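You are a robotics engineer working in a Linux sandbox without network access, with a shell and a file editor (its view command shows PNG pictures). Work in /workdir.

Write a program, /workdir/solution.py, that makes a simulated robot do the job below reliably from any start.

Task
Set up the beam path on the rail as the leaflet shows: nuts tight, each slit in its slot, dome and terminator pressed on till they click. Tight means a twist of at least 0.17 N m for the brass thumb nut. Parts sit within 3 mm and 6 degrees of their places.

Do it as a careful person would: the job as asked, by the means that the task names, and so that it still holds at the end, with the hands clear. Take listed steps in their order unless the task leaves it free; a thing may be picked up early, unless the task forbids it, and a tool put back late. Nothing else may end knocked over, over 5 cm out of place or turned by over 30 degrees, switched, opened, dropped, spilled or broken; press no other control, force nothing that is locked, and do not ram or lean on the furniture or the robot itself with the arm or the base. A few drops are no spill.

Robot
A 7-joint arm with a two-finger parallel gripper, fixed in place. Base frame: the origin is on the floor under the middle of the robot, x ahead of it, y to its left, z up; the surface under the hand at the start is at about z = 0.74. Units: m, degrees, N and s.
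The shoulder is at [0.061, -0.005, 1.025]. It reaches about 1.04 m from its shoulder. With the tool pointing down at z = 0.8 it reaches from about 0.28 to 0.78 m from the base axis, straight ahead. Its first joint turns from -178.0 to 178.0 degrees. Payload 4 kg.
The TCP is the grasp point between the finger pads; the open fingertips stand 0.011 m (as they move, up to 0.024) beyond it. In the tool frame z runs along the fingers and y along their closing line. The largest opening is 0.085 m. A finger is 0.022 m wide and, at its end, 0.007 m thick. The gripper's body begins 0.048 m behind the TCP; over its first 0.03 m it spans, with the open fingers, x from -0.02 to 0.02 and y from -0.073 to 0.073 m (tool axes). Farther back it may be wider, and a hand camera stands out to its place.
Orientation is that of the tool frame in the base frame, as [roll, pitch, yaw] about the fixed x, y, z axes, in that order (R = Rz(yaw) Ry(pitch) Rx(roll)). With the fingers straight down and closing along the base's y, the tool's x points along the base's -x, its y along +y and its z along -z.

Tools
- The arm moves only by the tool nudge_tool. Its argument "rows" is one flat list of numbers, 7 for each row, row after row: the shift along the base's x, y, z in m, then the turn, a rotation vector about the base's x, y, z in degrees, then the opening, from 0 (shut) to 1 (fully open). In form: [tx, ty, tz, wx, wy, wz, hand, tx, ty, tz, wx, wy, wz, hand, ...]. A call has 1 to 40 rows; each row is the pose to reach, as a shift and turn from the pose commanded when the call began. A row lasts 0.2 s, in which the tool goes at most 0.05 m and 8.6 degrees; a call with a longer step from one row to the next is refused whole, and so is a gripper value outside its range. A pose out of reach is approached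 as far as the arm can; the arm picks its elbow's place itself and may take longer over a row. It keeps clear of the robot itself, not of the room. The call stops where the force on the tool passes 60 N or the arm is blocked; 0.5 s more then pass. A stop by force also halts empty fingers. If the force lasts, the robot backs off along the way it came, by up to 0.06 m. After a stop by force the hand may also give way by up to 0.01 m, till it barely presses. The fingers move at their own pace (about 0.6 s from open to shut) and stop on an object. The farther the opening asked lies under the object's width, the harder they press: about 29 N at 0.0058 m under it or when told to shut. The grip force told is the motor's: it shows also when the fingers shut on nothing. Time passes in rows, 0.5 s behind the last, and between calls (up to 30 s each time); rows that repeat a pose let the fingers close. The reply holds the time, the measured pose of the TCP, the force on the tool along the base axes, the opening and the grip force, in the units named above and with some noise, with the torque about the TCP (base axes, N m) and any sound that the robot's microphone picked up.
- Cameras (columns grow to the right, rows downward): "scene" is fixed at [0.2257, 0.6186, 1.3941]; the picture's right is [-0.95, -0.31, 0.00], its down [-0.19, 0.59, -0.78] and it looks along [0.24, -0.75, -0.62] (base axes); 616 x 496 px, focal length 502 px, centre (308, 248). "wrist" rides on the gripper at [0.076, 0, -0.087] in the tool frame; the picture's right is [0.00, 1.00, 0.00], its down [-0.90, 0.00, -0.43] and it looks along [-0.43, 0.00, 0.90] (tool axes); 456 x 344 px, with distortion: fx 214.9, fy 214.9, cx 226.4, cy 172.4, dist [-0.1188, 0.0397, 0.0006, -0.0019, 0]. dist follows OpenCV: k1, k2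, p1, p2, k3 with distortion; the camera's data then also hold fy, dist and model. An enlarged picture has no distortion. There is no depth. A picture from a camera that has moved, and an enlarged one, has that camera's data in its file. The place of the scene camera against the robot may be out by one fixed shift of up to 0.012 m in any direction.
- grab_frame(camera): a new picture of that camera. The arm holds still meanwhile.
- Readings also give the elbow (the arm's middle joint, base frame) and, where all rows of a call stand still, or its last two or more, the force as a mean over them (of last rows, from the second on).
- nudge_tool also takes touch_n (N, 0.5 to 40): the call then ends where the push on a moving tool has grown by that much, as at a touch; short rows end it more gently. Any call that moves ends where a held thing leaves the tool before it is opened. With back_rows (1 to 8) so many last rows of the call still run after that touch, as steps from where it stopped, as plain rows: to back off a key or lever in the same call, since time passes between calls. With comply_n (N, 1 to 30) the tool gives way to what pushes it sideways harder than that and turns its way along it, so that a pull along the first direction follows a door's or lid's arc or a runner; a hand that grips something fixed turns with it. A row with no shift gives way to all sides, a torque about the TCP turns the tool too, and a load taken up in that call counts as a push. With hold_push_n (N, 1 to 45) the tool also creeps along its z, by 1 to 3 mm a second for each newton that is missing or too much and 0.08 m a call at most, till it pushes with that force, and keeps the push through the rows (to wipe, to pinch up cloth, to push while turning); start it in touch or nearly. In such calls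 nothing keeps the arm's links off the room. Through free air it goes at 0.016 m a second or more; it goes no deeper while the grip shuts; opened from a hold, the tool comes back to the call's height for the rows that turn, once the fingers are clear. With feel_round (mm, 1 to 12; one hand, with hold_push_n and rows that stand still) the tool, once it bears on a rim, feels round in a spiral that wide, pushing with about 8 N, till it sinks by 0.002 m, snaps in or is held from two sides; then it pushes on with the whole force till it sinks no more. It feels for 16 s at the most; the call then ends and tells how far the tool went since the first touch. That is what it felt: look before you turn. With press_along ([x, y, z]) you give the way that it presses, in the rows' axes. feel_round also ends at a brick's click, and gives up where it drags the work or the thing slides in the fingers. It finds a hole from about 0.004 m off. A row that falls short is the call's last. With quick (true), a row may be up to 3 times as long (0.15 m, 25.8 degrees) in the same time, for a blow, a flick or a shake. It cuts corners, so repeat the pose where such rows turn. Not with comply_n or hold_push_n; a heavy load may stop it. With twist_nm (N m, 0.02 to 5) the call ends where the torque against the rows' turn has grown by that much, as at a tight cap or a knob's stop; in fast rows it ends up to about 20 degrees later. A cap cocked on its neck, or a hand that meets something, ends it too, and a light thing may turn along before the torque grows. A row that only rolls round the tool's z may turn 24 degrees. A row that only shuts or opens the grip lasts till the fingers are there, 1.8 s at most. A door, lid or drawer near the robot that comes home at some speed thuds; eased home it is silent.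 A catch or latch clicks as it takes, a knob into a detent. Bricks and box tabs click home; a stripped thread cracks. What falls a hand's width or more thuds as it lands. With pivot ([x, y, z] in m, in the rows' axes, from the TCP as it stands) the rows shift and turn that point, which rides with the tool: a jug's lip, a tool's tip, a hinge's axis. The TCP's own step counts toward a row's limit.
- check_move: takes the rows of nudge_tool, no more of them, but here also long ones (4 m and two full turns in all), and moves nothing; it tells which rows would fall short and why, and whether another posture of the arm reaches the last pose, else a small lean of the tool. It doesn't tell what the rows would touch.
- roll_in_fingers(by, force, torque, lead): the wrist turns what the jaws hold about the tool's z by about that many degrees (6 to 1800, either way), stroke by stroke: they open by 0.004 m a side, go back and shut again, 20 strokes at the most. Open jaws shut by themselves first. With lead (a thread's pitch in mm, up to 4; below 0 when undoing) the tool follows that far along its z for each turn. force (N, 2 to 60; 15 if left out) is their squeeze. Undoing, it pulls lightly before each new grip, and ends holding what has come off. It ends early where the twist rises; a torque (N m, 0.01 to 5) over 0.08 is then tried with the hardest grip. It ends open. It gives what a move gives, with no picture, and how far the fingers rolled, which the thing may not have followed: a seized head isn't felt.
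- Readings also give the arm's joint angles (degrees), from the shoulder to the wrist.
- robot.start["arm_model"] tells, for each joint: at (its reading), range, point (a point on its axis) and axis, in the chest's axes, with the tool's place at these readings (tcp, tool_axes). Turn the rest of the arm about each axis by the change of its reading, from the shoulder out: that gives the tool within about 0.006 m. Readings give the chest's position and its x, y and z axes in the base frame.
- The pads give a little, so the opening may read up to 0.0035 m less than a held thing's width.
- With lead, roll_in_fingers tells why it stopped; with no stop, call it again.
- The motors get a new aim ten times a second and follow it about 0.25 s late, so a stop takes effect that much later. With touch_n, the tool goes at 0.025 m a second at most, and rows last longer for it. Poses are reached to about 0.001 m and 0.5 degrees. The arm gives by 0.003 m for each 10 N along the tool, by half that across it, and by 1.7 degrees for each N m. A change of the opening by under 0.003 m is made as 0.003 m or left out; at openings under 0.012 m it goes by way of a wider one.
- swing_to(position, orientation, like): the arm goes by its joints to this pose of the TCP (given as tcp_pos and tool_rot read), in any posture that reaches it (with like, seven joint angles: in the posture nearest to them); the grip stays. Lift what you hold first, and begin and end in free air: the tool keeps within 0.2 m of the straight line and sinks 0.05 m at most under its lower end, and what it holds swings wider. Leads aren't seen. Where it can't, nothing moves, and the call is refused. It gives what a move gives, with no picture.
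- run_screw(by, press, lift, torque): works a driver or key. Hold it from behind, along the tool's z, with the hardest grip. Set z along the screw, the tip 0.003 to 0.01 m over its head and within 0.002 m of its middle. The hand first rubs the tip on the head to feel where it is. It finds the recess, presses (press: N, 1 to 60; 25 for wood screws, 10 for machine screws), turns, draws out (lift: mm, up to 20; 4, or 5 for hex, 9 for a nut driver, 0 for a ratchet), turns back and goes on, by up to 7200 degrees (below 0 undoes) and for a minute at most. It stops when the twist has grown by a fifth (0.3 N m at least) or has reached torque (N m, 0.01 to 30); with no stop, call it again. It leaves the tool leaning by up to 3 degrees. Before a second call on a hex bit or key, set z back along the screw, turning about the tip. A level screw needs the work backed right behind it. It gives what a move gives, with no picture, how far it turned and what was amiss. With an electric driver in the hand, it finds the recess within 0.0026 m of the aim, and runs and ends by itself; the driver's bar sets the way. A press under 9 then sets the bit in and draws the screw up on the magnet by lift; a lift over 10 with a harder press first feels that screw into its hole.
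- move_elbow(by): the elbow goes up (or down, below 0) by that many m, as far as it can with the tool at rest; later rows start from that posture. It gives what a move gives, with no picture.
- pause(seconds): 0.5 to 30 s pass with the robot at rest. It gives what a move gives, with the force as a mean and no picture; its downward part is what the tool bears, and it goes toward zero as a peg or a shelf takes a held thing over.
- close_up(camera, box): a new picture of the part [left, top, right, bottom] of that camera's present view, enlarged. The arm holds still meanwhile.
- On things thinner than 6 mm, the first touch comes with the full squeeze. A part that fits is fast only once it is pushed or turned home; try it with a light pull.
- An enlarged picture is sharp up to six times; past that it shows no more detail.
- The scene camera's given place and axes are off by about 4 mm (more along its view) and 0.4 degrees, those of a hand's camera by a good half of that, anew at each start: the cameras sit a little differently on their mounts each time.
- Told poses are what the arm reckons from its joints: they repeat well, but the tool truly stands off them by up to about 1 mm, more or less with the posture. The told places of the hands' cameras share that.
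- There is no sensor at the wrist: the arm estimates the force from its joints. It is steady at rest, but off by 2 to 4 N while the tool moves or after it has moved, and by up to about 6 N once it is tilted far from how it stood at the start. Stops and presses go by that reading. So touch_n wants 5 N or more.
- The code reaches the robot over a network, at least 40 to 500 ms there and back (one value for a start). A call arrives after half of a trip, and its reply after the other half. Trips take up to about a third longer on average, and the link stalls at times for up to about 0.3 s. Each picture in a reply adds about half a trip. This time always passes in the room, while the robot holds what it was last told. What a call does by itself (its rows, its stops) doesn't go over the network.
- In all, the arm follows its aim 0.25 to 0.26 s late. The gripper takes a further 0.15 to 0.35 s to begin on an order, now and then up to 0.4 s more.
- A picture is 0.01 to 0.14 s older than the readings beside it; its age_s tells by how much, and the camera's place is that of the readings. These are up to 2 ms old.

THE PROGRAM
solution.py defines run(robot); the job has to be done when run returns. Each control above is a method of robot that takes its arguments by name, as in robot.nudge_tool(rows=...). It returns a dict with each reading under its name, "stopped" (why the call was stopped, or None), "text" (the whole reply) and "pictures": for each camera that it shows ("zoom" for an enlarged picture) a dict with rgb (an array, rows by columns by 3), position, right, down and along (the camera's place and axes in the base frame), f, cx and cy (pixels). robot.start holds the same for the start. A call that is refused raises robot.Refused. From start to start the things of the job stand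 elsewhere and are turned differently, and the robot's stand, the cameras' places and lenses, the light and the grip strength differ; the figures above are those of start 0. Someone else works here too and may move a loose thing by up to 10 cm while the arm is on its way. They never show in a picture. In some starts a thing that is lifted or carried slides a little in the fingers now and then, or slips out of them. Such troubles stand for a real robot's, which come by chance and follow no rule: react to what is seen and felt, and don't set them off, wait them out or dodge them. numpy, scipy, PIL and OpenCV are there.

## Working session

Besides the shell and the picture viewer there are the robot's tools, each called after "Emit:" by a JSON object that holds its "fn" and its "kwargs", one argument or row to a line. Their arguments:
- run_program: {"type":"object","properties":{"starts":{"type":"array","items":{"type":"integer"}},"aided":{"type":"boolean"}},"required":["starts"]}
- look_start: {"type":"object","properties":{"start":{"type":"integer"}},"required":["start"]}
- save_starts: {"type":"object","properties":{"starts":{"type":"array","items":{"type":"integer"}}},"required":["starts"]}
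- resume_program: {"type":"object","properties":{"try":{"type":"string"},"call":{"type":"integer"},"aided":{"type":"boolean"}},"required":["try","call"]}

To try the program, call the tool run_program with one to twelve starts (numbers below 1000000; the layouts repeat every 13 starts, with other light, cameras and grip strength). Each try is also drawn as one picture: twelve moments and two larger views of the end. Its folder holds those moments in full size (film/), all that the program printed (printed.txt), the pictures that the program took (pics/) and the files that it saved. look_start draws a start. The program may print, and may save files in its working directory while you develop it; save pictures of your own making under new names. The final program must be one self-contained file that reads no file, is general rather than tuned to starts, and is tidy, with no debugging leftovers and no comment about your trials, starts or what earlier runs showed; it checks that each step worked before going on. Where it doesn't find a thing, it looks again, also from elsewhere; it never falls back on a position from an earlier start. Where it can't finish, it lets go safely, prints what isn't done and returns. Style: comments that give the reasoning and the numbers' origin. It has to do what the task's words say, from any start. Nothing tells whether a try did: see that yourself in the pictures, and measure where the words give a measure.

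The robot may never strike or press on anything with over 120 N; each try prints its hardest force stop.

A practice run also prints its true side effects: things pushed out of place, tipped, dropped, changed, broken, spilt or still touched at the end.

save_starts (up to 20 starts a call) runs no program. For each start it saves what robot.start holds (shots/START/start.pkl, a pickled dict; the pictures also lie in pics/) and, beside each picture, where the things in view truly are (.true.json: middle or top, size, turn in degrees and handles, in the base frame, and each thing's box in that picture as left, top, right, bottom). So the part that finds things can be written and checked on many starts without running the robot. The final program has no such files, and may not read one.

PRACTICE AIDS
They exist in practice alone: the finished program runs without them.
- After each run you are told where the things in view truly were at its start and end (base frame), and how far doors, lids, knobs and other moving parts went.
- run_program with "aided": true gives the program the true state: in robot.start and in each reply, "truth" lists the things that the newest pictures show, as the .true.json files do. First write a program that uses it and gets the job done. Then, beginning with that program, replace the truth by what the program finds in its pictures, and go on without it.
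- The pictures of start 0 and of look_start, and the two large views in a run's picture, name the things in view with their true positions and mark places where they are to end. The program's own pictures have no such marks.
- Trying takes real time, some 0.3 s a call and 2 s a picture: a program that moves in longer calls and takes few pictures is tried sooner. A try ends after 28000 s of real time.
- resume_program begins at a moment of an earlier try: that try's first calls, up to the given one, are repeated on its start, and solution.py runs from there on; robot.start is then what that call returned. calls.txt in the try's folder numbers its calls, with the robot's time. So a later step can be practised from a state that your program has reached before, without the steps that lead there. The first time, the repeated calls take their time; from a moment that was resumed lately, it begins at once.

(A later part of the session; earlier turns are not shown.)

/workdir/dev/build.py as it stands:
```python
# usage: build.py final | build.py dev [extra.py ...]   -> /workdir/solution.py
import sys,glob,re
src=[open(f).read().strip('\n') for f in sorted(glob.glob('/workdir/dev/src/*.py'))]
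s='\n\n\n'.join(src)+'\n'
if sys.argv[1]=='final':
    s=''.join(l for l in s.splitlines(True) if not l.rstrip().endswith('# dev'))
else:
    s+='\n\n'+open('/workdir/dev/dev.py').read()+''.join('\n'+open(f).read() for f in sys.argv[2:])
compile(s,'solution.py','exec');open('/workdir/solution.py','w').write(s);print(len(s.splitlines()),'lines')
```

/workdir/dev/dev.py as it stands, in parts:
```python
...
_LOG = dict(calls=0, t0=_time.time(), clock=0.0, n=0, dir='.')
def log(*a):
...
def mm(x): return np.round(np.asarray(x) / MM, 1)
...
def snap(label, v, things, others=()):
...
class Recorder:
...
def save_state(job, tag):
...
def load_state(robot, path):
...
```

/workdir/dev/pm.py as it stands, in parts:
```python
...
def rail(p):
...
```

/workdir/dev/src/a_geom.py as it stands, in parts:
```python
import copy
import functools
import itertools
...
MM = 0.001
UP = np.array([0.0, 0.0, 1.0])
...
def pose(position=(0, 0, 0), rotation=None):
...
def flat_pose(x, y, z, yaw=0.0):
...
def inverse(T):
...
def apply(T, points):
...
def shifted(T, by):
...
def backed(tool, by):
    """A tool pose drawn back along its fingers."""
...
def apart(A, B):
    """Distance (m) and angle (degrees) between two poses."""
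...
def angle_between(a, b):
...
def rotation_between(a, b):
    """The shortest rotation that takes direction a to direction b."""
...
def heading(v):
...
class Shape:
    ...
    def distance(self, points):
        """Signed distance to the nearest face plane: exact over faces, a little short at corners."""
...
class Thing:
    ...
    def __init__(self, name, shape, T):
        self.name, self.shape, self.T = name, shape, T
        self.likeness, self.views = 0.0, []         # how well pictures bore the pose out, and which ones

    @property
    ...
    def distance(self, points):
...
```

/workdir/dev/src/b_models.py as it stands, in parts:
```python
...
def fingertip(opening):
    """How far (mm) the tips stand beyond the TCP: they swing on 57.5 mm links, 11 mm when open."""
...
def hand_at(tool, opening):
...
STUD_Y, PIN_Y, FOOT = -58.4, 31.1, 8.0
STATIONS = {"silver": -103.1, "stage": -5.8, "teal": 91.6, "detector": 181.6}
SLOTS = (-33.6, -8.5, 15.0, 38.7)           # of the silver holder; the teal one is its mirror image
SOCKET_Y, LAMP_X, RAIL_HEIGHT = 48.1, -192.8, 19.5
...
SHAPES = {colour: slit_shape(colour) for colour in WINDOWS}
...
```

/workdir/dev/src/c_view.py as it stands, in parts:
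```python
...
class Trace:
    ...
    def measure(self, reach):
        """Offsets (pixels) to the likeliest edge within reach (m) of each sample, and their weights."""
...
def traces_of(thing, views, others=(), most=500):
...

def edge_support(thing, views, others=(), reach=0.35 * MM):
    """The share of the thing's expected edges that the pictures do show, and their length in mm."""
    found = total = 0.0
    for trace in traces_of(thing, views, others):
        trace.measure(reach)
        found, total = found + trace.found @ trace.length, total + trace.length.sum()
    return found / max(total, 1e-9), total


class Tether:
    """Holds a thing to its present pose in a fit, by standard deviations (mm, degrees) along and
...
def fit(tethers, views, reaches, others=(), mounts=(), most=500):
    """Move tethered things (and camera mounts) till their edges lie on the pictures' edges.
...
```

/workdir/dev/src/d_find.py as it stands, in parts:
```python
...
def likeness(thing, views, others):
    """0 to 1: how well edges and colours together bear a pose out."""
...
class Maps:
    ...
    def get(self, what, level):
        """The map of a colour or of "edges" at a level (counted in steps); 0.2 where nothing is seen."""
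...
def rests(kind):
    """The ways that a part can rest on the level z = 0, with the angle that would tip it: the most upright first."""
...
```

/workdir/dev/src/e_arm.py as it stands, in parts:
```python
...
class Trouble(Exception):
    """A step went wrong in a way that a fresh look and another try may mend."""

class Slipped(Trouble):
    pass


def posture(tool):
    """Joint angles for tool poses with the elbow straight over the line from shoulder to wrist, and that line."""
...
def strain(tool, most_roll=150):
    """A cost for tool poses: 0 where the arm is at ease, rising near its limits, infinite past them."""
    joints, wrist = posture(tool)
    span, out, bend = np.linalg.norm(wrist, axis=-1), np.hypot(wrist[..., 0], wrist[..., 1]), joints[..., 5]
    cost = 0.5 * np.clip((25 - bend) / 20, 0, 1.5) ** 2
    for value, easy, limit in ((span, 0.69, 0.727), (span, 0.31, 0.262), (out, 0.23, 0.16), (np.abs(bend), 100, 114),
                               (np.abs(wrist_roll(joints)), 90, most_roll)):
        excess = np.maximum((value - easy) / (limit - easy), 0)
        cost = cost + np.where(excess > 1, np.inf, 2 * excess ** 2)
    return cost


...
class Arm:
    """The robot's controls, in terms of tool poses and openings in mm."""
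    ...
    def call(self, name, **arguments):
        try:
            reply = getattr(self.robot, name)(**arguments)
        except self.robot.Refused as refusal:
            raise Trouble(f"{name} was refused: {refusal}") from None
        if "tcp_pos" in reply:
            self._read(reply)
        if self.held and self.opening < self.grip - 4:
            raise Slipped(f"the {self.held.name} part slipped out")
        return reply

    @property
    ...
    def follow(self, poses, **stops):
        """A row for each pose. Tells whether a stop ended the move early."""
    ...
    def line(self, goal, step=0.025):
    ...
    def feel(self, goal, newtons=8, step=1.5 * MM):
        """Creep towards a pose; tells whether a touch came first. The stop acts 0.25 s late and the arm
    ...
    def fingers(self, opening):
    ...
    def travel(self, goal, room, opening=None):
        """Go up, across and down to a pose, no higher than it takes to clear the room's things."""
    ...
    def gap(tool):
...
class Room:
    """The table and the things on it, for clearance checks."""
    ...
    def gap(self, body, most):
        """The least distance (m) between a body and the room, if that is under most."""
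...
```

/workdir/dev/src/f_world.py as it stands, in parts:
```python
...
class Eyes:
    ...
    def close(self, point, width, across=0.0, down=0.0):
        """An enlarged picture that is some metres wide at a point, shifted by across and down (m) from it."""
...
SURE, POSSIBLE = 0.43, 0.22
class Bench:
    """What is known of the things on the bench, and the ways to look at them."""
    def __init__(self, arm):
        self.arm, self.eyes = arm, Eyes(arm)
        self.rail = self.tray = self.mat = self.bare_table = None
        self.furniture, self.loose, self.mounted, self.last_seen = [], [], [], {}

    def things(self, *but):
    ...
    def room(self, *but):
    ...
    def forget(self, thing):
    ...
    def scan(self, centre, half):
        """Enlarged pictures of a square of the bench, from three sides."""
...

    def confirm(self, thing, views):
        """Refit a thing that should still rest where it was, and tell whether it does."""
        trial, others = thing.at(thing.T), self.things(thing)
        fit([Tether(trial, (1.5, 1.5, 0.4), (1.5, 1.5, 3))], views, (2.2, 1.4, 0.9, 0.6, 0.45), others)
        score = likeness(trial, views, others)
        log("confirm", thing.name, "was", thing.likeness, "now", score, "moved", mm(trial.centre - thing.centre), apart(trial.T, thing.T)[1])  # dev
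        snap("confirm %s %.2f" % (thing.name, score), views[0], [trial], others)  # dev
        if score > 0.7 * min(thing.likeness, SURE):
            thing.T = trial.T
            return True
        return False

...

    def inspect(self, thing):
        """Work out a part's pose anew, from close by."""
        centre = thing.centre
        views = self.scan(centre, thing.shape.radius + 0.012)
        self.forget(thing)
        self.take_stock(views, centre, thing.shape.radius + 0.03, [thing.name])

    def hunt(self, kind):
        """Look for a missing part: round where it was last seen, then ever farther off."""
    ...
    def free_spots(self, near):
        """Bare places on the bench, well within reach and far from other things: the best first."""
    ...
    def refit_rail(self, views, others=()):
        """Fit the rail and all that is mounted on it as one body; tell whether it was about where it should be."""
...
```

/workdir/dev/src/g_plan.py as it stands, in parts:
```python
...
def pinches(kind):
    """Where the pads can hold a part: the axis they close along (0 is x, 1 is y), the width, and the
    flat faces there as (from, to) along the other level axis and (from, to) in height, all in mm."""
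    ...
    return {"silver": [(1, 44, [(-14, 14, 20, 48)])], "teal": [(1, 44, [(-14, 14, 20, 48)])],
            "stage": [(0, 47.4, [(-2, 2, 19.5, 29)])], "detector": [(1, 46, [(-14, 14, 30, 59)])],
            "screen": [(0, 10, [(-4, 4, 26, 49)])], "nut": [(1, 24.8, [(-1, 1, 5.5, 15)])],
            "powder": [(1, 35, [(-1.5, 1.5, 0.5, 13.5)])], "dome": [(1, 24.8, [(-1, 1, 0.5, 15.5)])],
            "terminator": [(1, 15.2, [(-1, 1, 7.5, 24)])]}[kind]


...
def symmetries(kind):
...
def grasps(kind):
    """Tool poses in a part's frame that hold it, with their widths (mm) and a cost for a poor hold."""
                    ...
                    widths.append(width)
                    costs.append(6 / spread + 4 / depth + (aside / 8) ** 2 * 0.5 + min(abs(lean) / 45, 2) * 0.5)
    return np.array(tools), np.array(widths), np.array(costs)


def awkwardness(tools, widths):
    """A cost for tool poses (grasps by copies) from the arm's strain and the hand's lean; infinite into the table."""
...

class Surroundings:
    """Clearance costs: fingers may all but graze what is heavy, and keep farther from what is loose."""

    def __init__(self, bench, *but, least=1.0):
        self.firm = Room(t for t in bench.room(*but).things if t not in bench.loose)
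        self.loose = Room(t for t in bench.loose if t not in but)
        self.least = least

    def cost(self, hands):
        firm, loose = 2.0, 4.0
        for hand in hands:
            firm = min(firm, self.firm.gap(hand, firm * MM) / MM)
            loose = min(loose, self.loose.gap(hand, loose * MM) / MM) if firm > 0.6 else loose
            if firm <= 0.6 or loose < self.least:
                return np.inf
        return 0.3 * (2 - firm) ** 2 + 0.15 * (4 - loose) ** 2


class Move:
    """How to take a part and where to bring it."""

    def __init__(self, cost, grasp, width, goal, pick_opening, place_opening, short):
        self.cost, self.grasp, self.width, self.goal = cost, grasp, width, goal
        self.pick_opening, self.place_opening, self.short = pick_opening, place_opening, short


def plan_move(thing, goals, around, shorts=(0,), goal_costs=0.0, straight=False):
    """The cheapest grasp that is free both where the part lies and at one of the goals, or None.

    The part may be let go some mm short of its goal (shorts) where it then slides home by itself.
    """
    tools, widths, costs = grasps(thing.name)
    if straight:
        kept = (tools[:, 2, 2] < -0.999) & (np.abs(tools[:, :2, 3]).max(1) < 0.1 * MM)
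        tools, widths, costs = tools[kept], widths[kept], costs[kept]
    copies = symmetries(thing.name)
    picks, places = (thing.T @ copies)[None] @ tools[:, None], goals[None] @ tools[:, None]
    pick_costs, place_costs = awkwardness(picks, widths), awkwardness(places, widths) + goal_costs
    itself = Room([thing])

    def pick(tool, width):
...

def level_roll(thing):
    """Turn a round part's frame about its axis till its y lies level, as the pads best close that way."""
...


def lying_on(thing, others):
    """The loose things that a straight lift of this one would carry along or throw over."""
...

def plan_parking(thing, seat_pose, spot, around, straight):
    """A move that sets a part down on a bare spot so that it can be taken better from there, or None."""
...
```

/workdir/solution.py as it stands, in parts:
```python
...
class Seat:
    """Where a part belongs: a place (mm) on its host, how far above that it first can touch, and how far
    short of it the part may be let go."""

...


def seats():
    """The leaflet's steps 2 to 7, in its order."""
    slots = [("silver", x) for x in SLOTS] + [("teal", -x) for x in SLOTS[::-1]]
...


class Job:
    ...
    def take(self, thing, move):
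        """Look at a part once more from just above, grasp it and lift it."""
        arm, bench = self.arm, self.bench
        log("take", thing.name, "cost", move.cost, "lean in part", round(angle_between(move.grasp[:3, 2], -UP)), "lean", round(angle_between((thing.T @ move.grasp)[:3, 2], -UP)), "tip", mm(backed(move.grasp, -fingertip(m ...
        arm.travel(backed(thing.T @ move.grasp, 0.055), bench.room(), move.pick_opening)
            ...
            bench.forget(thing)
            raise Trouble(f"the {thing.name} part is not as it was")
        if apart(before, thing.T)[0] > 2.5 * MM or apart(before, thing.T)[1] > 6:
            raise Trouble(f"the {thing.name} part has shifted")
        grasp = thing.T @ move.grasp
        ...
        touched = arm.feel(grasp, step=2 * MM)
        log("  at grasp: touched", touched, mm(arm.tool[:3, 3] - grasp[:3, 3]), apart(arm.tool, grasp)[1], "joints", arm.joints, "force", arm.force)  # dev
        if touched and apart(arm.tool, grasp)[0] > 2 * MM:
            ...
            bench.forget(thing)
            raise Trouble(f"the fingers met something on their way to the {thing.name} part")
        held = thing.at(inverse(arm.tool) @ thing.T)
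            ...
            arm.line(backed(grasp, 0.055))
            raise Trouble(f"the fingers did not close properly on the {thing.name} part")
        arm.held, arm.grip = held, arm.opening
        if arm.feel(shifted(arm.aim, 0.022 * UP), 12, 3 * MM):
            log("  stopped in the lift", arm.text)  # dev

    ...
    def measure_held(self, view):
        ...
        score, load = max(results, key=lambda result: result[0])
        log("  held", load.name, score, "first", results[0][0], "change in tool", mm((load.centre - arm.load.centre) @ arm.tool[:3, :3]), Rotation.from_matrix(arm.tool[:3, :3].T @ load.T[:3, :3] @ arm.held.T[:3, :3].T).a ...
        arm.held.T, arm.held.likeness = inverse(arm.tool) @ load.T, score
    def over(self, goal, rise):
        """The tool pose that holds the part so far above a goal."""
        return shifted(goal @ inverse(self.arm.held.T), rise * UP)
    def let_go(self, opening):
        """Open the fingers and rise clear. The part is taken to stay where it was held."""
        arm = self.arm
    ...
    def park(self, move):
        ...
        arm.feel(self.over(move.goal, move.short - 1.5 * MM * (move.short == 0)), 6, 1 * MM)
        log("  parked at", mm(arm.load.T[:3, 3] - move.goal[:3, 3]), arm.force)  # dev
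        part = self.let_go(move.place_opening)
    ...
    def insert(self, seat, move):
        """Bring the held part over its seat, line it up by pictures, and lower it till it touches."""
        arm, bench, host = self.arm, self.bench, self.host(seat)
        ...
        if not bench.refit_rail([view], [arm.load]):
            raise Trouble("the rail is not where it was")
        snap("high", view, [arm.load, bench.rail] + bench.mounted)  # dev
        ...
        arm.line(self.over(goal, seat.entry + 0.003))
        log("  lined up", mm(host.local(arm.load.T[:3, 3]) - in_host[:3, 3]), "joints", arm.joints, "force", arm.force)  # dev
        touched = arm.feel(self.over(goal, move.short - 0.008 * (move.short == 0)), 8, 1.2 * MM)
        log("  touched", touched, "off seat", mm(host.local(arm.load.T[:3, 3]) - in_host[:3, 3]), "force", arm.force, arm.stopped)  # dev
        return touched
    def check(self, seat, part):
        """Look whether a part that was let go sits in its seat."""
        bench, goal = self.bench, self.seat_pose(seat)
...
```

View /workdir/pics/m.png

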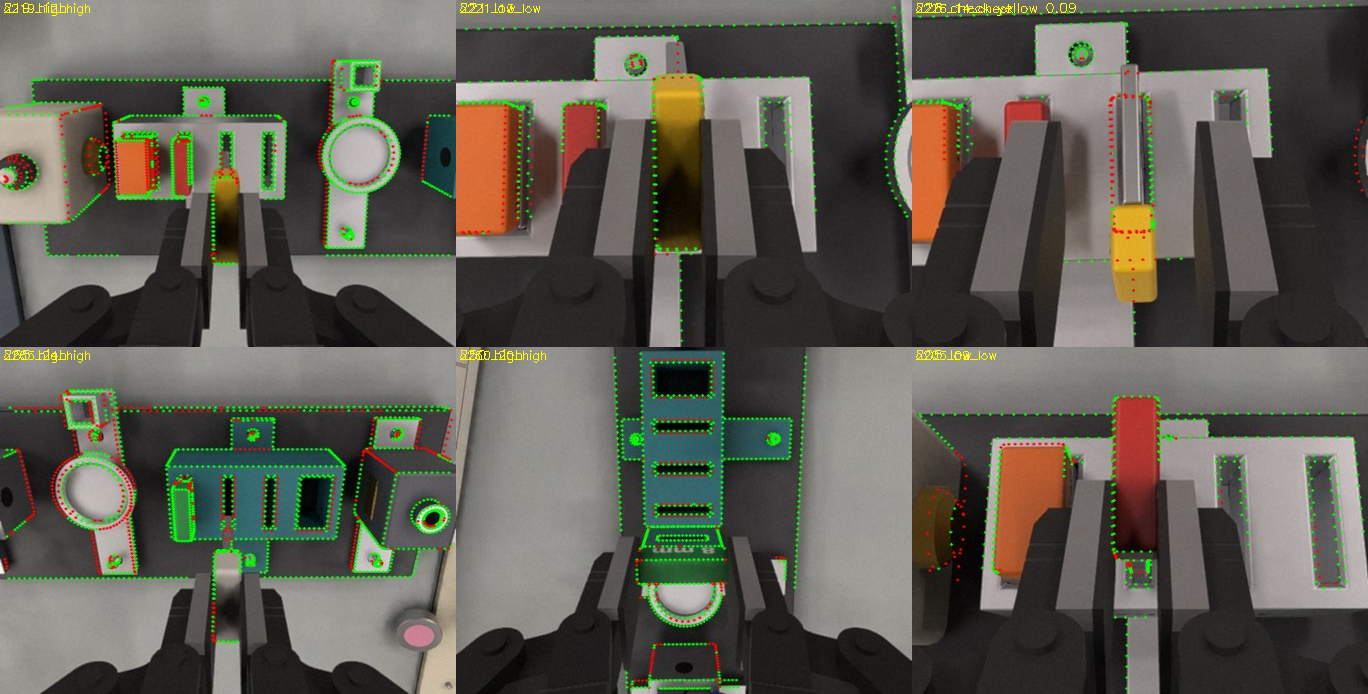

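```bash
cd /workdir; cp -r dev/src dev/src_v1; python3 - <<'EOF'
import re
def sub(path, old, new, count=1):
    s=open(path).read(); assert old in s, (path, old[:60]); open(path,'w').write(s.replace(old,new,count))
A,C,E,F,G='dev/src/a_geom.py','dev/src/c_view.py','dev/src/e_arm.py','dev/src/f_world.py','dev/src/g_plan.py'
sub(A,"        self.likeness, self.views = 0.0, []         # how well pictures bore the pose out, and which ones\n","        self.likeness = 0.0                 # how well pictures bore the pose out\n")
sub(C,'''def edge_support(thing, views, others=(), reach=0.35 * MM):
    """The share of the thing's expected edges that the pictures do show, and their length in mm."""
    found = total = 0.0
    for trace in traces_of(thing, views, others):
        trace.measure(reach)
        found, total = found + trace.found @ trace.length, total + trace.length.sum()
''','''def edge_support(thing, views, others=(), reach=0.35 * MM, level_only=False):
    """The share of the thing's expected edges (or of those level in the picture) that do show, and their length in mm."""
    found = total = 0.0
    for trace in traces_of(thing, views, others):
        trace.measure(reach)
        length = trace.length * (trace.normals[:, 1] ** 2 if level_only else 1)
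        found, total = found + trace.found @ length, total + length.sum()
''')
sub(E,"    cost = 0.5 * np.clip((25 - bend) / 20, 0, 1.5) ** 2\n","    cost = np.clip((28 - bend) / 20, 0, 1.25) ** 2         # with the wrist straight, small moves swing the whole arm\n")
sub(E,'''        if self.held and self.opening < self.grip - 4:
            raise Slipped(f"the {self.held.name} part slipped out")
''','''        if self.held and self.opening < self.grip - 4:
            load, self.held, self.aim = self.load, None, self.tool
            raise Slipped(load)
''')
sub(E,'''class Slipped(Trouble):
    pass
''','''class Slipped(Trouble):
    def __init__(self, load):
        super().__init__(f"the {load.name} part slipped out of the fingers")
        self.load = load
''')
s=open(G).read()
i,j=s.index('class Surroundings:'),s.index('def level_roll')
s=s[:i]+'''class Surroundings:
    """Clearance costs: fingers may all but graze what is heavy, and keep farther from what is loose."""

    def __init__(self, bench, part, least=1.0):
        self.firm = Room(t for t in bench.room(part).things if t not in bench.loose)
        self.loose, self.part = Room(t for t in bench.loose if t is not part), Room([part])
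        self.least, self.failed = least, bench.failed_grasps

    def cost(self, hands):
        firm, loose = 2.0, 4.0
        for hand in hands:
            firm = min(firm, self.firm.gap(hand, firm * MM) / MM)
            loose = min(loose, self.loose.gap(hand, loose * MM) / MM) if firm > 0.6 else loose
            if firm <= 0.6 or loose < self.least:
                return np.inf
        return 0.3 * (2 - firm) ** 2 + 0.15 * (4 - loose) ** 2

    def taking(self, tool, width):
        """The cost of coming in along the fingers to a grasp, and the opening to do it with."""
        shut = self.cost([hand_at(tool, width)])
        for spare, cost in ((12, 0), (6, 0.7)) if np.isfinite(shut) else ():
            cost += self.cost(hand_at(backed(tool, back), width + spare) for back in (0, 0.012, 0.03, 0.055))
            if np.isfinite(cost) and self.part.gap(hand_at(tool, width + spare), MM) >= MM:
                again = sum(np.linalg.norm((T - tool)[:3, 3]) < 0.012 and abs(T[:3, 1] @ tool[:3, 1]) > 0.9 for T in self.failed)
                return max(cost, shut) + 2 * again, width + spare
        return np.inf, None

    def putting(self, tool, width, shorts):
        """The cost of coming down to a pose and leaving it open, with the opening and how far short (m) to stop."""
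        for short, (spare, cost) in itertools.product(shorts, ((10, 0), (6, 0.3))):
            cost += self.cost(hand_at(shifted(tool, (short + rise) * MM * UP), width + wider)
                              for rise, wider in ((0, 0), (0, spare), (15, spare), (40, spare)))
            if np.isfinite(cost):
                return cost + 0.2 * short, (width + spare, short * MM)
        return np.inf, None


Taking = collections.namedtuple("Taking", "cost grasp width opening")       # grasp: the tool in the part's frame
Putting = collections.namedtuple("Putting", "goal opening short")


def cheapest(check, poses, rough, limit=np.inf):
    """(cost, index, details) of the best pose under a limit. The rough costs are lower bounds, so the
    slow check is only needed till no pose that is left can do better."""
    found = None
    for k in np.argsort(rough):
        if rough[k] >= limit:
            break
        cost, details = check(poses[k])
        if rough[k] + cost < limit:
            limit, found = rough[k] + cost, (rough[k] + cost, k, details)
    return found


def plan_putting(held, width, goals, around, shorts, goal_costs=0.0):
    """The cheapest of the goals for a part as it is held, or None. The part may be let go some mm
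    short of its goal (shorts) where it then slides home by itself."""
    tools = goals @ inverse(held.T)
    put = cheapest(lambda tool: around.putting(tool, width, shorts), tools, awkwardness(tools[None], np.array([width]))[0] + goal_costs)
    return put and Putting(goals[put[1]], *put[2])


def plan_taking(thing, goals, around, shorts, goal_costs=0.0, straight=False):
    """The cheapest grasp that is free both where the part lies and at one of the goals, or None."""
    tools, widths, costs = grasps(thing.name)
    if straight:
        kept = (tools[:, 2, 2] < -0.999) & (np.abs(tools[:, :2, 3]).max(1) < 0.1 * MM)
        tools, widths, costs = tools[kept], widths[kept], costs[kept]
    copies = symmetries(thing.name)
    picks, places = (thing.T @ copies)[None] @ tools[:, None], goals[None] @ tools[:, None]
    pick_costs, place_costs = awkwardness(picks, widths), awkwardness(places, widths) + goal_costs
    best, limit, bounds = None, np.inf, costs + pick_costs.min(1) + place_costs.min(1)
    for g in np.argsort(bounds):
        if bounds[g] >= limit:
            break
        put = cheapest(lambda tool: around.putting(tool, widths[g], shorts), places[g], place_costs[g], limit - costs[g] - pick_costs[g].min())
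        take = put and cheapest(lambda tool: around.taking(tool, widths[g]), picks[g], pick_costs[g], limit - costs[g] - put[0])
        if take:
            best = Taking(costs[g] + put[0] + take[0], copies[take[1]] @ tools[g], widths[g], take[2])
            limit = best.cost - 0.15        # a gain smaller than this isn't worth the search
    return best


'''+s[j:s.index('def plan_parking')]+'''def parking_poses(thing, spot, seat_pose):
    """Ways to set a part down on a bare spot, in groups by its rest, the best group first. With each pose
    goes the cost of taking the part on from there to its seat."""
    tools, widths, costs = grasps(thing.name)
    copies = symmetries(thing.name)
    onward = costs + awkwardness((seat_pose @ copies)[None] @ tools[:, None], widths).min(1)
    usable = np.isfinite(onward) & ((tools[:, 2, 2] < -0.999) | (thing.name != "nut"))
    # A thin slit stands on a 4 mm edge, so it is rather laid down than stood up.
    for rest, _ in sorted(rests(thing.name), key=lambda r: angle_between(r[0][:3, 2], UP) + 100 * (r[1] < 5 and not thing.shape.round)):
        parked = [thing.at(flat_pose(*spot, yaw) @ rest) for yaw in range(0, 360, 360 if thing.shape.round and rest[2, 2] > 0.99 else 30)]
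        for part in parked:
            level_roll(part)
        goals = np.array([part.T @ copies for part in parked])
        after = [(onward[usable, None] + awkwardness(poses[None] @ tools[usable, None], widths[usable])).min(initial=30) for poses in goals]
        yield goals.reshape(-1, 4, 4), np.repeat(after, len(copies))
'''
s=s.replace("                    costs.append(6 / spread + 4 / depth + (aside / 8) ** 2 * 0.5 + min(abs(lean) / 45, 2) * 0.5)\n",
"                    # The camera sees little of a part that is pinched across a thin side.\n                    costs.append(6 / spread + 4 / depth + (aside / 8) ** 2 * 0.5 + min(abs(lean) / 45, 2) * 0.5 + (width < 12))\n")
open(G,'w').write(s)
sub(A,"import copy\n","import collections\nimport copy\n")
sub(F,"        self.furniture, self.loose, self.mounted, self.last_seen = [], [], [], {}\n","        self.furniture, self.loose, self.mounted, self.last_seen, self.failed_grasps = [], [], [], {}, []\n")
sub(F,'''    def confirm(self, thing, views):
        """Refit a thing that should still rest where it was, and tell whether it does."""
        trial, others = thing.at(thing.T), self.things(thing)
        fit([Tether(trial, (1.5, 1.5, 0.4), (1.5, 1.5, 3))], views, (2.2, 1.4, 0.9, 0.6, 0.45), others)
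''','''    def confirm(self, thing, views, give=(1.5, 1.5, 0.4)):
        """Refit a thing that should still rest where it was, and tell whether it does."""
        trial, others = thing.at(thing.T), self.things(thing)
        fit([Tether(trial, give if len(views) == 1 else 1.5, (1.5, 1.5, 3))], views, (2.2, 1.4, 0.9, 0.6, 0.45), others)
''')
sub(F,'''    def inspect(self, thing):
        """Work out a part's pose anew, from close by."""
        centre = thing.centre
        views = self.scan(centre, thing.shape.radius + 0.012)
        self.forget(thing)
''','''    def inspect(self, thing, anew=True):
        """Look at a part from close by, and work out its pose anew: at once, or if it is not as thought."""
        centre = thing.centre
        views = self.scan(centre, thing.shape.radius + 0.012)
        if anew:
            self.forget(thing)
''')
EOF
cat > dev/src/h_job.py <<'EOF'

# ------------------------------------------------------------------ the job

class Seat:
    """Where a part belongs: a place (mm) on its host, how far above that it first can touch, and how far
    short of it the part may be let go."""

    def __init__(self, kind, host, place, entry, shorts=(0,)):
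        self.kind, self.host, self.T = kind, host, pose(np.multiply(place, MM))
        self.entry, self.shorts, self.part = entry * MM, shorts, None


def seats():
    """The leaflet's steps 2 to 7, in its order."""
    slots = [("silver", x) for x in SLOTS] + [("teal", -x) for x in SLOTS[::-1]]
    colours = "orange", "red", "yellow", "blue", "green", "white", "purple", "orange"
    return ([Seat(kind, "rail", (x, 0, 0), 16.6) for kind, x in STATIONS.items()]
            + [Seat("nut", kind, (0, STUD_Y, FOOT), 8.6) for kind in STATIONS]
            + [Seat(colour, host, (x, 0, 20), 28, (0, 3, 6, 10, 14)) for colour, (host, x) in zip(colours, slots)]
            + [Seat("powder", "stage", (0, 0, 22), 7, (0, 1.5, 3)), Seat("dome", "rail", (LAMP_X, 0, 70), 16),
               Seat("screen", "stage", (0, SOCKET_Y, 8), 19), Seat("terminator", "detector", (0, 0, 63.3), 6.7)])


class Job:
    def __init__(self, robot):
        self.arm = Arm(robot)
        self.bench, self.seats = Bench(self.arm), seats()
        self.eyes = self.bench.eyes

    def seat_pose(self, seat):
        """A seat in the base frame. Studs belong to the rail, and so do the places of carriers not yet on it."""
        host = next((t for t in self.bench.mounted if t.name == seat.host and seat.kind != "nut"), None)
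        return (host.T if host else self.bench.rail.T @ pose((STATIONS.get(seat.host, 0) * MM, 0, 0))) @ seat.T

    def nearest_pose(self, seat, T):
        """Of the poses in which a part may sit in a seat, the one nearest to T."""
        goal = self.seat_pose(seat)
        if SHAPES[seat.kind].round:
            return pose(goal[:3, 3], rotation_between(T[:3, 2], goal[:3, 2]) @ T[:3, :3])
        return min(goal @ symmetries(seat.kind), key=lambda copy_: apart(copy_, T)[1])

    def misfit(self, seat, part):
        """How far a part is beside and above its seat (m), and turned from it (degrees)."""
        goal = self.nearest_pose(seat, part.T)
        offset = (part.T - goal)[:3, 3]
        return np.linalg.norm(offset[:2]), offset[2], apart(goal, part.T)[1]

    # -- choosing

    def parking(self, thing, planner):
        """What a planner makes of the ways to set a part down on bare bench, or None."""
        seat = min((s for s in self.seats if s.kind == thing.name), key=lambda s: s.part is not None)
        for spot in itertools.islice(self.bench.free_spots(thing.centre), 2):
            for goals, costs in parking_poses(thing, spot, self.seat_pose(seat)):
                plan = planner(goals, shorts=(0, 1.5), goal_costs=costs)
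                if plan:
                    return plan
        return None

    def choose(self, seat):
        """What to take next for a seat and how, and whether it can go there at once. If not, it is the part
        itself, to be set down for a better grasp, or a neighbour that is in the way."""
        bench = self.bench
        for thing in bench.loose:
            level_roll(thing)
        parts = [t for t in bench.loose if t.name == seat.kind]
        free = [t for t in parts if not lying_on(t, bench.loose)]
        goals = self.seat_pose(seat) @ symmetries(seat.kind)
        plans = [(plan_taking(t, goals, Surroundings(bench, t), seat.shorts, straight=seat.kind == "nut"), t) for t in free]
        if any(plan for plan, _ in plans):
            return *min(((plan, t) for plan, t in plans if plan), key=lambda pair: pair[0].cost), True
        gaps = {t: min(Room([part]).gap(t.at(shifted(t.T, 0.02 * UP * 0)), 0.03) if False else t.distance(apply(part.T, part.shape.probes)).min() for part in parts)
                for t in bench.loose if t not in parts}
        neighbours = sorted((t for t in gaps if gaps[t] < 0.025), key=lambda t: (bool(lying_on(t, bench.loose)), gaps[t]))
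        for least in (1.0, -1.5, -4.0):     # in a heap, the fingers may have to nudge a neighbour aside
            for thing in free + neighbours + [t for t in parts if t not in free]:
                plan = self.parking(thing, functools.partial(plan_taking, thing, around=Surroundings(bench, thing, least)))
                if plan:
                    return plan, thing, False
        bench.inspect(parts[0])
        raise Trouble(f"there is no way to take the {seat.kind} part")

    # -- taking

    def take(self, thing, plan):
        """Look at a part once more from just above, grasp it and lift it."""
        arm, bench = self.arm, self.bench
        log("take", thing.name, "cost", plan.cost, "lean in part", round(angle_between(plan.grasp[:3, 2], -UP)), "lean", round(angle_between((thing.T @ plan.grasp)[:3, 2], -UP)), "tip", mm(backed(plan.grasp, -fingertip(plan.width) * MM)[:3, 3]), plan.width, plan.opening)  # dev
        bench.failed_grasps.append(thing.T @ plan.grasp)        # till it has proved itself
        arm.travel(backed(thing.T @ plan.grasp, 0.055), bench.room(), plan.opening)
        before = thing.T
        if not bench.confirm(thing, [self.eyes.close(thing.centre, 3.2 * thing.shape.radius + 0.02)]):
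            bench.forget(thing)
            raise Trouble(f"the {thing.name} part is not as it was")
        if apart(before, thing.T)[0] > 3 * MM or apart(before, thing.T)[1] > 7:
            bench.inspect(thing)
            raise Trouble(f"the {thing.name} part has shifted")
        grasp = thing.T @ plan.grasp
        bench.forget(thing)
        arm.line(backed(grasp, 0.045))
        touched = arm.feel(grasp, step=2 * MM)
        log("  at grasp: touched", touched, mm(arm.tool[:3, 3] - grasp[:3, 3]), apart(arm.tool, grasp)[1], "joints", arm.joints, "force", arm.force)  # dev
        if touched and apart(arm.tool, grasp)[0] > 2 * MM:
            arm.line(backed(grasp, 0.055))
            raise Trouble(f"the fingers met something on their way to the {thing.name} part")
        held = thing.at(inverse(arm.tool) @ thing.T)
        arm.fingers(0)
        log("  width", arm.opening, "of", plan.width, "force", arm.force)  # dev
        if not plan.width - 2.5 < arm.opening < plan.width + 1.5:
            arm.fingers(max(plan.opening, arm.opening + 6))
            arm.line(backed(grasp, 0.055))
            raise Trouble(f"the fingers did not close properly on the {thing.name} part")
        arm.held, arm.grip = held, arm.opening
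        held.likeness, held.T = self.fit_held(self.held_picture(), held.T)
        if arm.feel(shifted(arm.aim, 0.022 * UP), 15, 3 * MM):
            log("  stopped in the lift", arm.text)  # dev
            arm.held = None
            arm.fingers(plan.opening)
            arm.line(backed(grasp, 0.055))
            raise Trouble(f"the {thing.name} part is caught")
        bench.failed_grasps.pop()

    def held_picture(self):
        return self.eyes.close(self.arm.load.centre, 2.2 * self.arm.held.shape.radius + 0.012)

    def fit_held(self, view, start):
        """Fit the held part from a pose in the tool frame. The pads square it up, but it can slide and swing
        between them, which shows in the edges that lie level in the picture. Gives their support, and the pose."""
        tool, others = self.arm.tool, self.bench.things()
        load = self.arm.held.at(tool @ start)
        fit([Tether(load, (1.2, 1, 1.2), (1, 2, 1.5), backed(tool, -0.016))], [view], (2.0, 1.3, 0.8, 0.5, 0.4), others, most=300)
        support, length = edge_support(load, [view], others, 0.4 * MM, level_only=True)
        log("  held", load.name, "support %.2f of %.0f mm" % (support, length), "like %.2f" % likeness(load, [view], others), "change in tool", mm((load.centre - self.arm.load.centre) @ tool[:3, :3]), Rotation.from_matrix(tool[:3, :3].T @ load.T[:3, :3] @ self.arm.held.T[:3, :3].T).as_rotvec(degrees=True).round(1))  # dev
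        snap("held %s %.2f" % (load.name, support), view, [load], others); keep("held", view, tool, self.arm.held, load, others, self.arm.opening)  # dev
        return support, inverse(tool) @ load.T

    def watch_held(self):
        """See whether the part still lies in the fingers as it did, and follow it if it has slid."""
        held = self.arm.held
        support, T = self.fit_held(self.held_picture(), held.T)
        if support < 0.6 * held.likeness:
            raise Trouble(f"the {held.name} part has slid in the fingers")
        held.T = T

    # -- putting

    def over(self, goal, rise):
        """The tool pose that holds the part so far above a goal."""
        return shifted(goal @ inverse(self.arm.held.T), rise * UP)

    def let_go(self, opening):
        """Open the fingers and rise clear. The part is taken to stay where it was held."""
        arm = self.arm
        part, arm.held = arm.load, None
        part.likeness = SURE
        self.bench.loose.append(part)
        arm.fingers(opening)
        arm.line(shifted(arm.aim, 0.05 * UP), 0.015)
        return part

    def park(self):
        """Set the held part down on bare bench."""
        arm, bench = self.arm, self.bench
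        plan = self.parking(arm.load, functools.partial(plan_putting, arm.held, arm.grip, around=Surroundings(bench, arm.load)))
        if plan is None:                    # as it hangs, it rests in no way that is known: it may topple
            lowest = apply(arm.load.T, arm.held.shape.corners)[:, 2].min()
            plan = Putting(shifted(arm.load.T, next(bench.free_spots(arm.load.centre)) - np.r_[arm.load.centre[:2], lowest]), arm.grip + 10, 0)
        arm.travel(self.over(plan.goal, 0.025), bench.room())
        arm.feel(self.over(plan.goal, plan.short or -2.5 * MM), 6, 1.2 * MM)
        log("  parked at", mm(arm.load.T[:3, 3] - plan.goal[:3, 3]), arm.force)  # dev
        part = self.let_go(plan.opening)
        part.T = plan.goal
        if not bench.confirm(part, [self.eyes.close(part.centre, 3.2 * part.shape.radius + 0.02)]):
            bench.inspect(part)

    def insert(self, seat):
        """Bring the held part over its seat, line it up by pictures, and lower it till it touches."""
        arm, bench = self.arm, self.bench

        def replan():
            plan = plan_putting(arm.held, arm.grip, self.seat_pose(seat) @ symmetries(seat.kind), Surroundings(bench, arm.load), seat.shorts)
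            if plan is None:
                raise Trouble(f"the {seat.kind} part can't be put in as it is held")
            return plan

        def look(width):
            self.watch_held()
            view = self.eyes.close(arm.load.T[:3, 3], width)
            if not bench.refit_rail([view], [arm.load]):
                raise Trouble("the rail is not where it was")
            snap("over", view, [arm.load, bench.rail] + bench.mounted)  # dev
            return self.nearest_pose(seat, arm.load.T)

        plan = replan()
        # The first look is from above the tube's lamp, the highest thing on the rail, in case the rail was moved.
        arm.travel(self.over(plan.goal, max(bench.rail.T[2, 3] + 0.1 - plan.goal[2, 3], seat.entry + 0.02)), bench.room())
        arm.line(self.over(look(0.22), seat.entry + 0.008))
        goal = look(2.4 * arm.held.shape.radius + 0.06)
        arm.line(self.over(goal, seat.entry + 0.003))
        log("  lined up", mm((arm.load.T - goal)[:3, 3] @ goal[:3, :3]), "joints", arm.joints, "force", arm.force)  # dev
        touched = arm.feel(self.over(goal, plan.short or -0.008), 8, 1.2 * MM)
        log("  touched", touched, "off seat", mm((arm.load.T - goal)[:3, 3] @ bench.rail.T[:3, :3]), "force", arm.force)  # dev
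        return plan

    def check(self, seat, part):
        """Look whether a part that was let go sits in its seat."""
        bench = self.bench
        part.T = self.nearest_pose(seat, part.T)
        view = self.eyes.close(part.centre, 2.4 * part.shape.radius + 0.06)
        bench.refit_rail([view])
        part.T = self.nearest_pose(seat, part.T)
        good = bench.confirm(part, [view], (0.7, 0.7, 1.5))
        log("  check", part.name, good, "misfit", np.array(self.misfit(seat, part)) / [MM, MM, 1])  # dev
        seat.part = part
        bench.loose.remove(part)
        bench.mounted.append(part)
EOF
cat >> dev/dev.py <<'EOF'
def keep(tag, view, tool, held, load, others, opening):
    with open(_LOG['dir'] + '/keep.pkl', 'ab') as f:
        _pickle.dump(dict(tag=tag, call=_LOG['calls'], name=held.name, tool=tool, start=held.T, fitted=inverse(tool) @ load.T, base=held.likeness, opening=opening, others=[(o.name, o.T) for o in others],
                          picture=dict(rgb=view.rgb, f=view.f, cx=view.c[0] + 0.5, cy=view.c[1] + 0.5, position=view.told[:3, 3], right=view.told[:3, 0], down=view.told[:3, 1], along=view.told[:3, 2]),
                          mount=(view.mount.error, view.mount.table_colour)), f)
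EOF
cat > dev/x1.py <<'EOF'
def press(job, seat):
    arm = job.arm; goal = job.seat_pose(seat)
    for k in range(18):
        arm.follow([shifted(arm.aim, -1.2 * MM * UP)])
        log('  press', mm((arm.load.T - goal)[:3, 3]), arm.force, arm.opening, arm.stopped, [l for l in arm.text.split('\n') if 'sound' in l or 'click' in l])
        if arm.force[2] > 42 or 'click' in arm.text: break
    arm.aim = arm.tool
    arm.follow([arm.aim])
def strokes(job, seat):
    arm = job.arm; room = job.bench.room(); start = arm.aim; low = job.over(job.nearest_pose(seat, arm.load.T), 0)
    def free(d):
        T = low @ flat_pose(0, 0, 0, d)
        return min(room.gap(hand_at(T, w), 0.002) for w in (25, 31)) > 0.001
    lo = hi = 0
    while lo > -75 and free(lo - 5): lo -= 5
    while hi < 75 and free(hi + 5): hi += 5
    log('sector', lo, hi)
    part, arm.held = arm.load, None
    at, total = 0, 0
    def roll(a, b, step, **stops):
        base = arm.aim; n = math.ceil(abs(b - a) / step)
        st = arm.follow([base @ flat_pose(0, 0, 0, (b - a) * (k + 1) / n) for k in range(n)], **stops)
        return st, heading((inverse(start) @ arm.aim)[:3, 0])
    stops = 0
    while total < 3000 and stops < 2:
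        st, now = roll(at, hi, 23 if not stops else 4, twist_nm=0.1 if not stops else 0.2) if at < hi - 1 else (False, at)
        total += now - at
        log('stroke', round(total), 'stop', arm.stopped, 'z', mm(arm.tool[2, 3] - low[2, 3]), 'F', arm.force, 'w', arm.opening, [l for l in arm.text.split('\n') if 'moment' in l or 'sound' in l or 'clock' in l])
        stops += st
        arm.fingers(31)
        _, at = roll(now, lo, 23)
        arm.follow([shifted(arm.aim, -UP * MM * (hi - lo) / 360)]) if False else None
        arm.asked = 0
        arm.follow([pose(np.r_[start[:2, 3], start[2, 3] - total / 360 * MM], arm.aim[:3, :3])] * 1 )
        arm.follow([arm.aim])
    arm.call('roll_in_fingers', by=30, lead=1.0, torque=0.25); log(arm.text.replace('\n', ' ; ')); arm.aim = arm.tool; log('now at', heading((inverse(start) @ arm.aim)[:3, 0]))
    arm.asked = arm.opening
    arm.held = part.at(inverse(arm.tool) @ part.T); arm.grip = 0
def run(robot):
    job=load_state(Recorder(robot),'/workdir/runs/010_start0/state160.pkl')
    bench, arm = job.bench, job.arm
    for seat in job.seats[16:] + job.seats[7:8]:
        save_state(job,seat.kind)
        for attempt in range(4):
            try:
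                if not any(t.name == seat.kind for t in bench.loose):
                    bench.hunt(seat.kind)
                plan, thing, direct = job.choose(seat)
                job.take(thing, plan)
                if direct:
                    put = job.insert(seat)
                    if seat.kind in ('dome', 'terminator'): press(job, seat)
                    if seat.kind == 'nut': strokes(job, seat)
                    job.check(seat, job.let_go(put.opening))
                    break
                job.park()
            except Trouble as e:
                log('TROUBLE', e)
                if arm.held: job.park()
    save_state(job,'end')
EOF
python3 dev/build.py dev dev/x1.py
```

```text
2033 lines
```

Emit:
{"fn": "resume_program", "kwargs": {
  "try": "010_start0",
  "call": 160
}}

```text
start 0: the program ran to its end; ended at 570 s after 172 calls; force stops 0; side effects: none; picture: runs/013_start0/film.png
truly, at the start (base frame, m): alignment rail middle [0.577, -0.126, 0.788], turned -94.0 degrees; silver slit holder middle [0.43, 0.26, 0.772], turned -90.0 degrees; sample stage middle [0.439, 0.157, 0.762], turned -90.0 degrees; teal slit holder middle [0.58, 0.26, 0.772], turned -90.0 degrees; strip detector middle [0.58, 0.156, 0.783], turned -90.0 degrees; brass scatter screen middle [0.523, 0.208, 0.774], turned -90.0 degrees; orange foil cassette middle [0.573, -0.379, 0.763], turned 19.0 degrees; red divergence slit middle [0.59, -0.487, 0.755], turned -125.0 degrees; yellow beam mask middle [0.502, -0.559, 0.771], turned -111.0 degrees; blue guard slit middle [0.651, -0.422, 0.763], turned -134.0 degrees; green receiving slit middle [0.549, -0.564, 0.771], turned -172.0 degrees; white beta filter middle [0.609, -0.435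, 0.763], turned 134.0 degrees; purple attenuator middle [0.477, -0.49, 0.774], turned -90.0 degrees; orange foil cassette middle [0.477, -0.45, 0.774], turned -90.0 degrees; pink powder mount middle [0.441, -0.355, 0.751], turned -71.0 degrees; brass thumb nut middle [0.331, -0.424, 0.749], turned -72.0 degrees
truly, at the end (base frame, m): alignment rail middle [0.577, -0.126, 0.788], turned -94.0 degrees; silver slit holder middle [0.586, -0.024, 0.784], turned -94.0 degrees; sample stage middle [0.589, -0.121, 0.774], turned -94.0 degrees; teal slit holder middle [0.574, -0.217, 0.784], turned -94.0 degrees; strip detector middle [0.569, -0.309, 0.795], turned -93.0 degrees; brass scatter screen middle [0.613, -0.123, 0.794], turned -94.0 degrees; orange foil cassette middle [0.573, -0.379, 0.763], turned 19.0 degrees; red divergence slit middle [0.59, -0.487, 0.755], turned -125.0 degrees; yellow beam mask middle [0.502, -0.559, 0.771], turned -111.0 degrees; blue guard slit middle [0.651, -0.422, 0.763], turned -134.0 degrees; green receiving slit middle [0.549, -0.564, 0.771], turned -172.0 degrees; white beta filter middle [0.609, -0.435, 0.763], turned 134.0 degrees; purple attenuator middle [0.477, -0.49, 0.774], turned -90.0 degrees; orange foil cassette middle [0.477, -0.45, 0.774], turned -90.0 degrees; pink powder mount middle [0.594, -0.122, 0.791], turned 15.0 degrees; brass thumb nut middle [0.331, -0.424, 0.749], turned -72.0 degrees
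```

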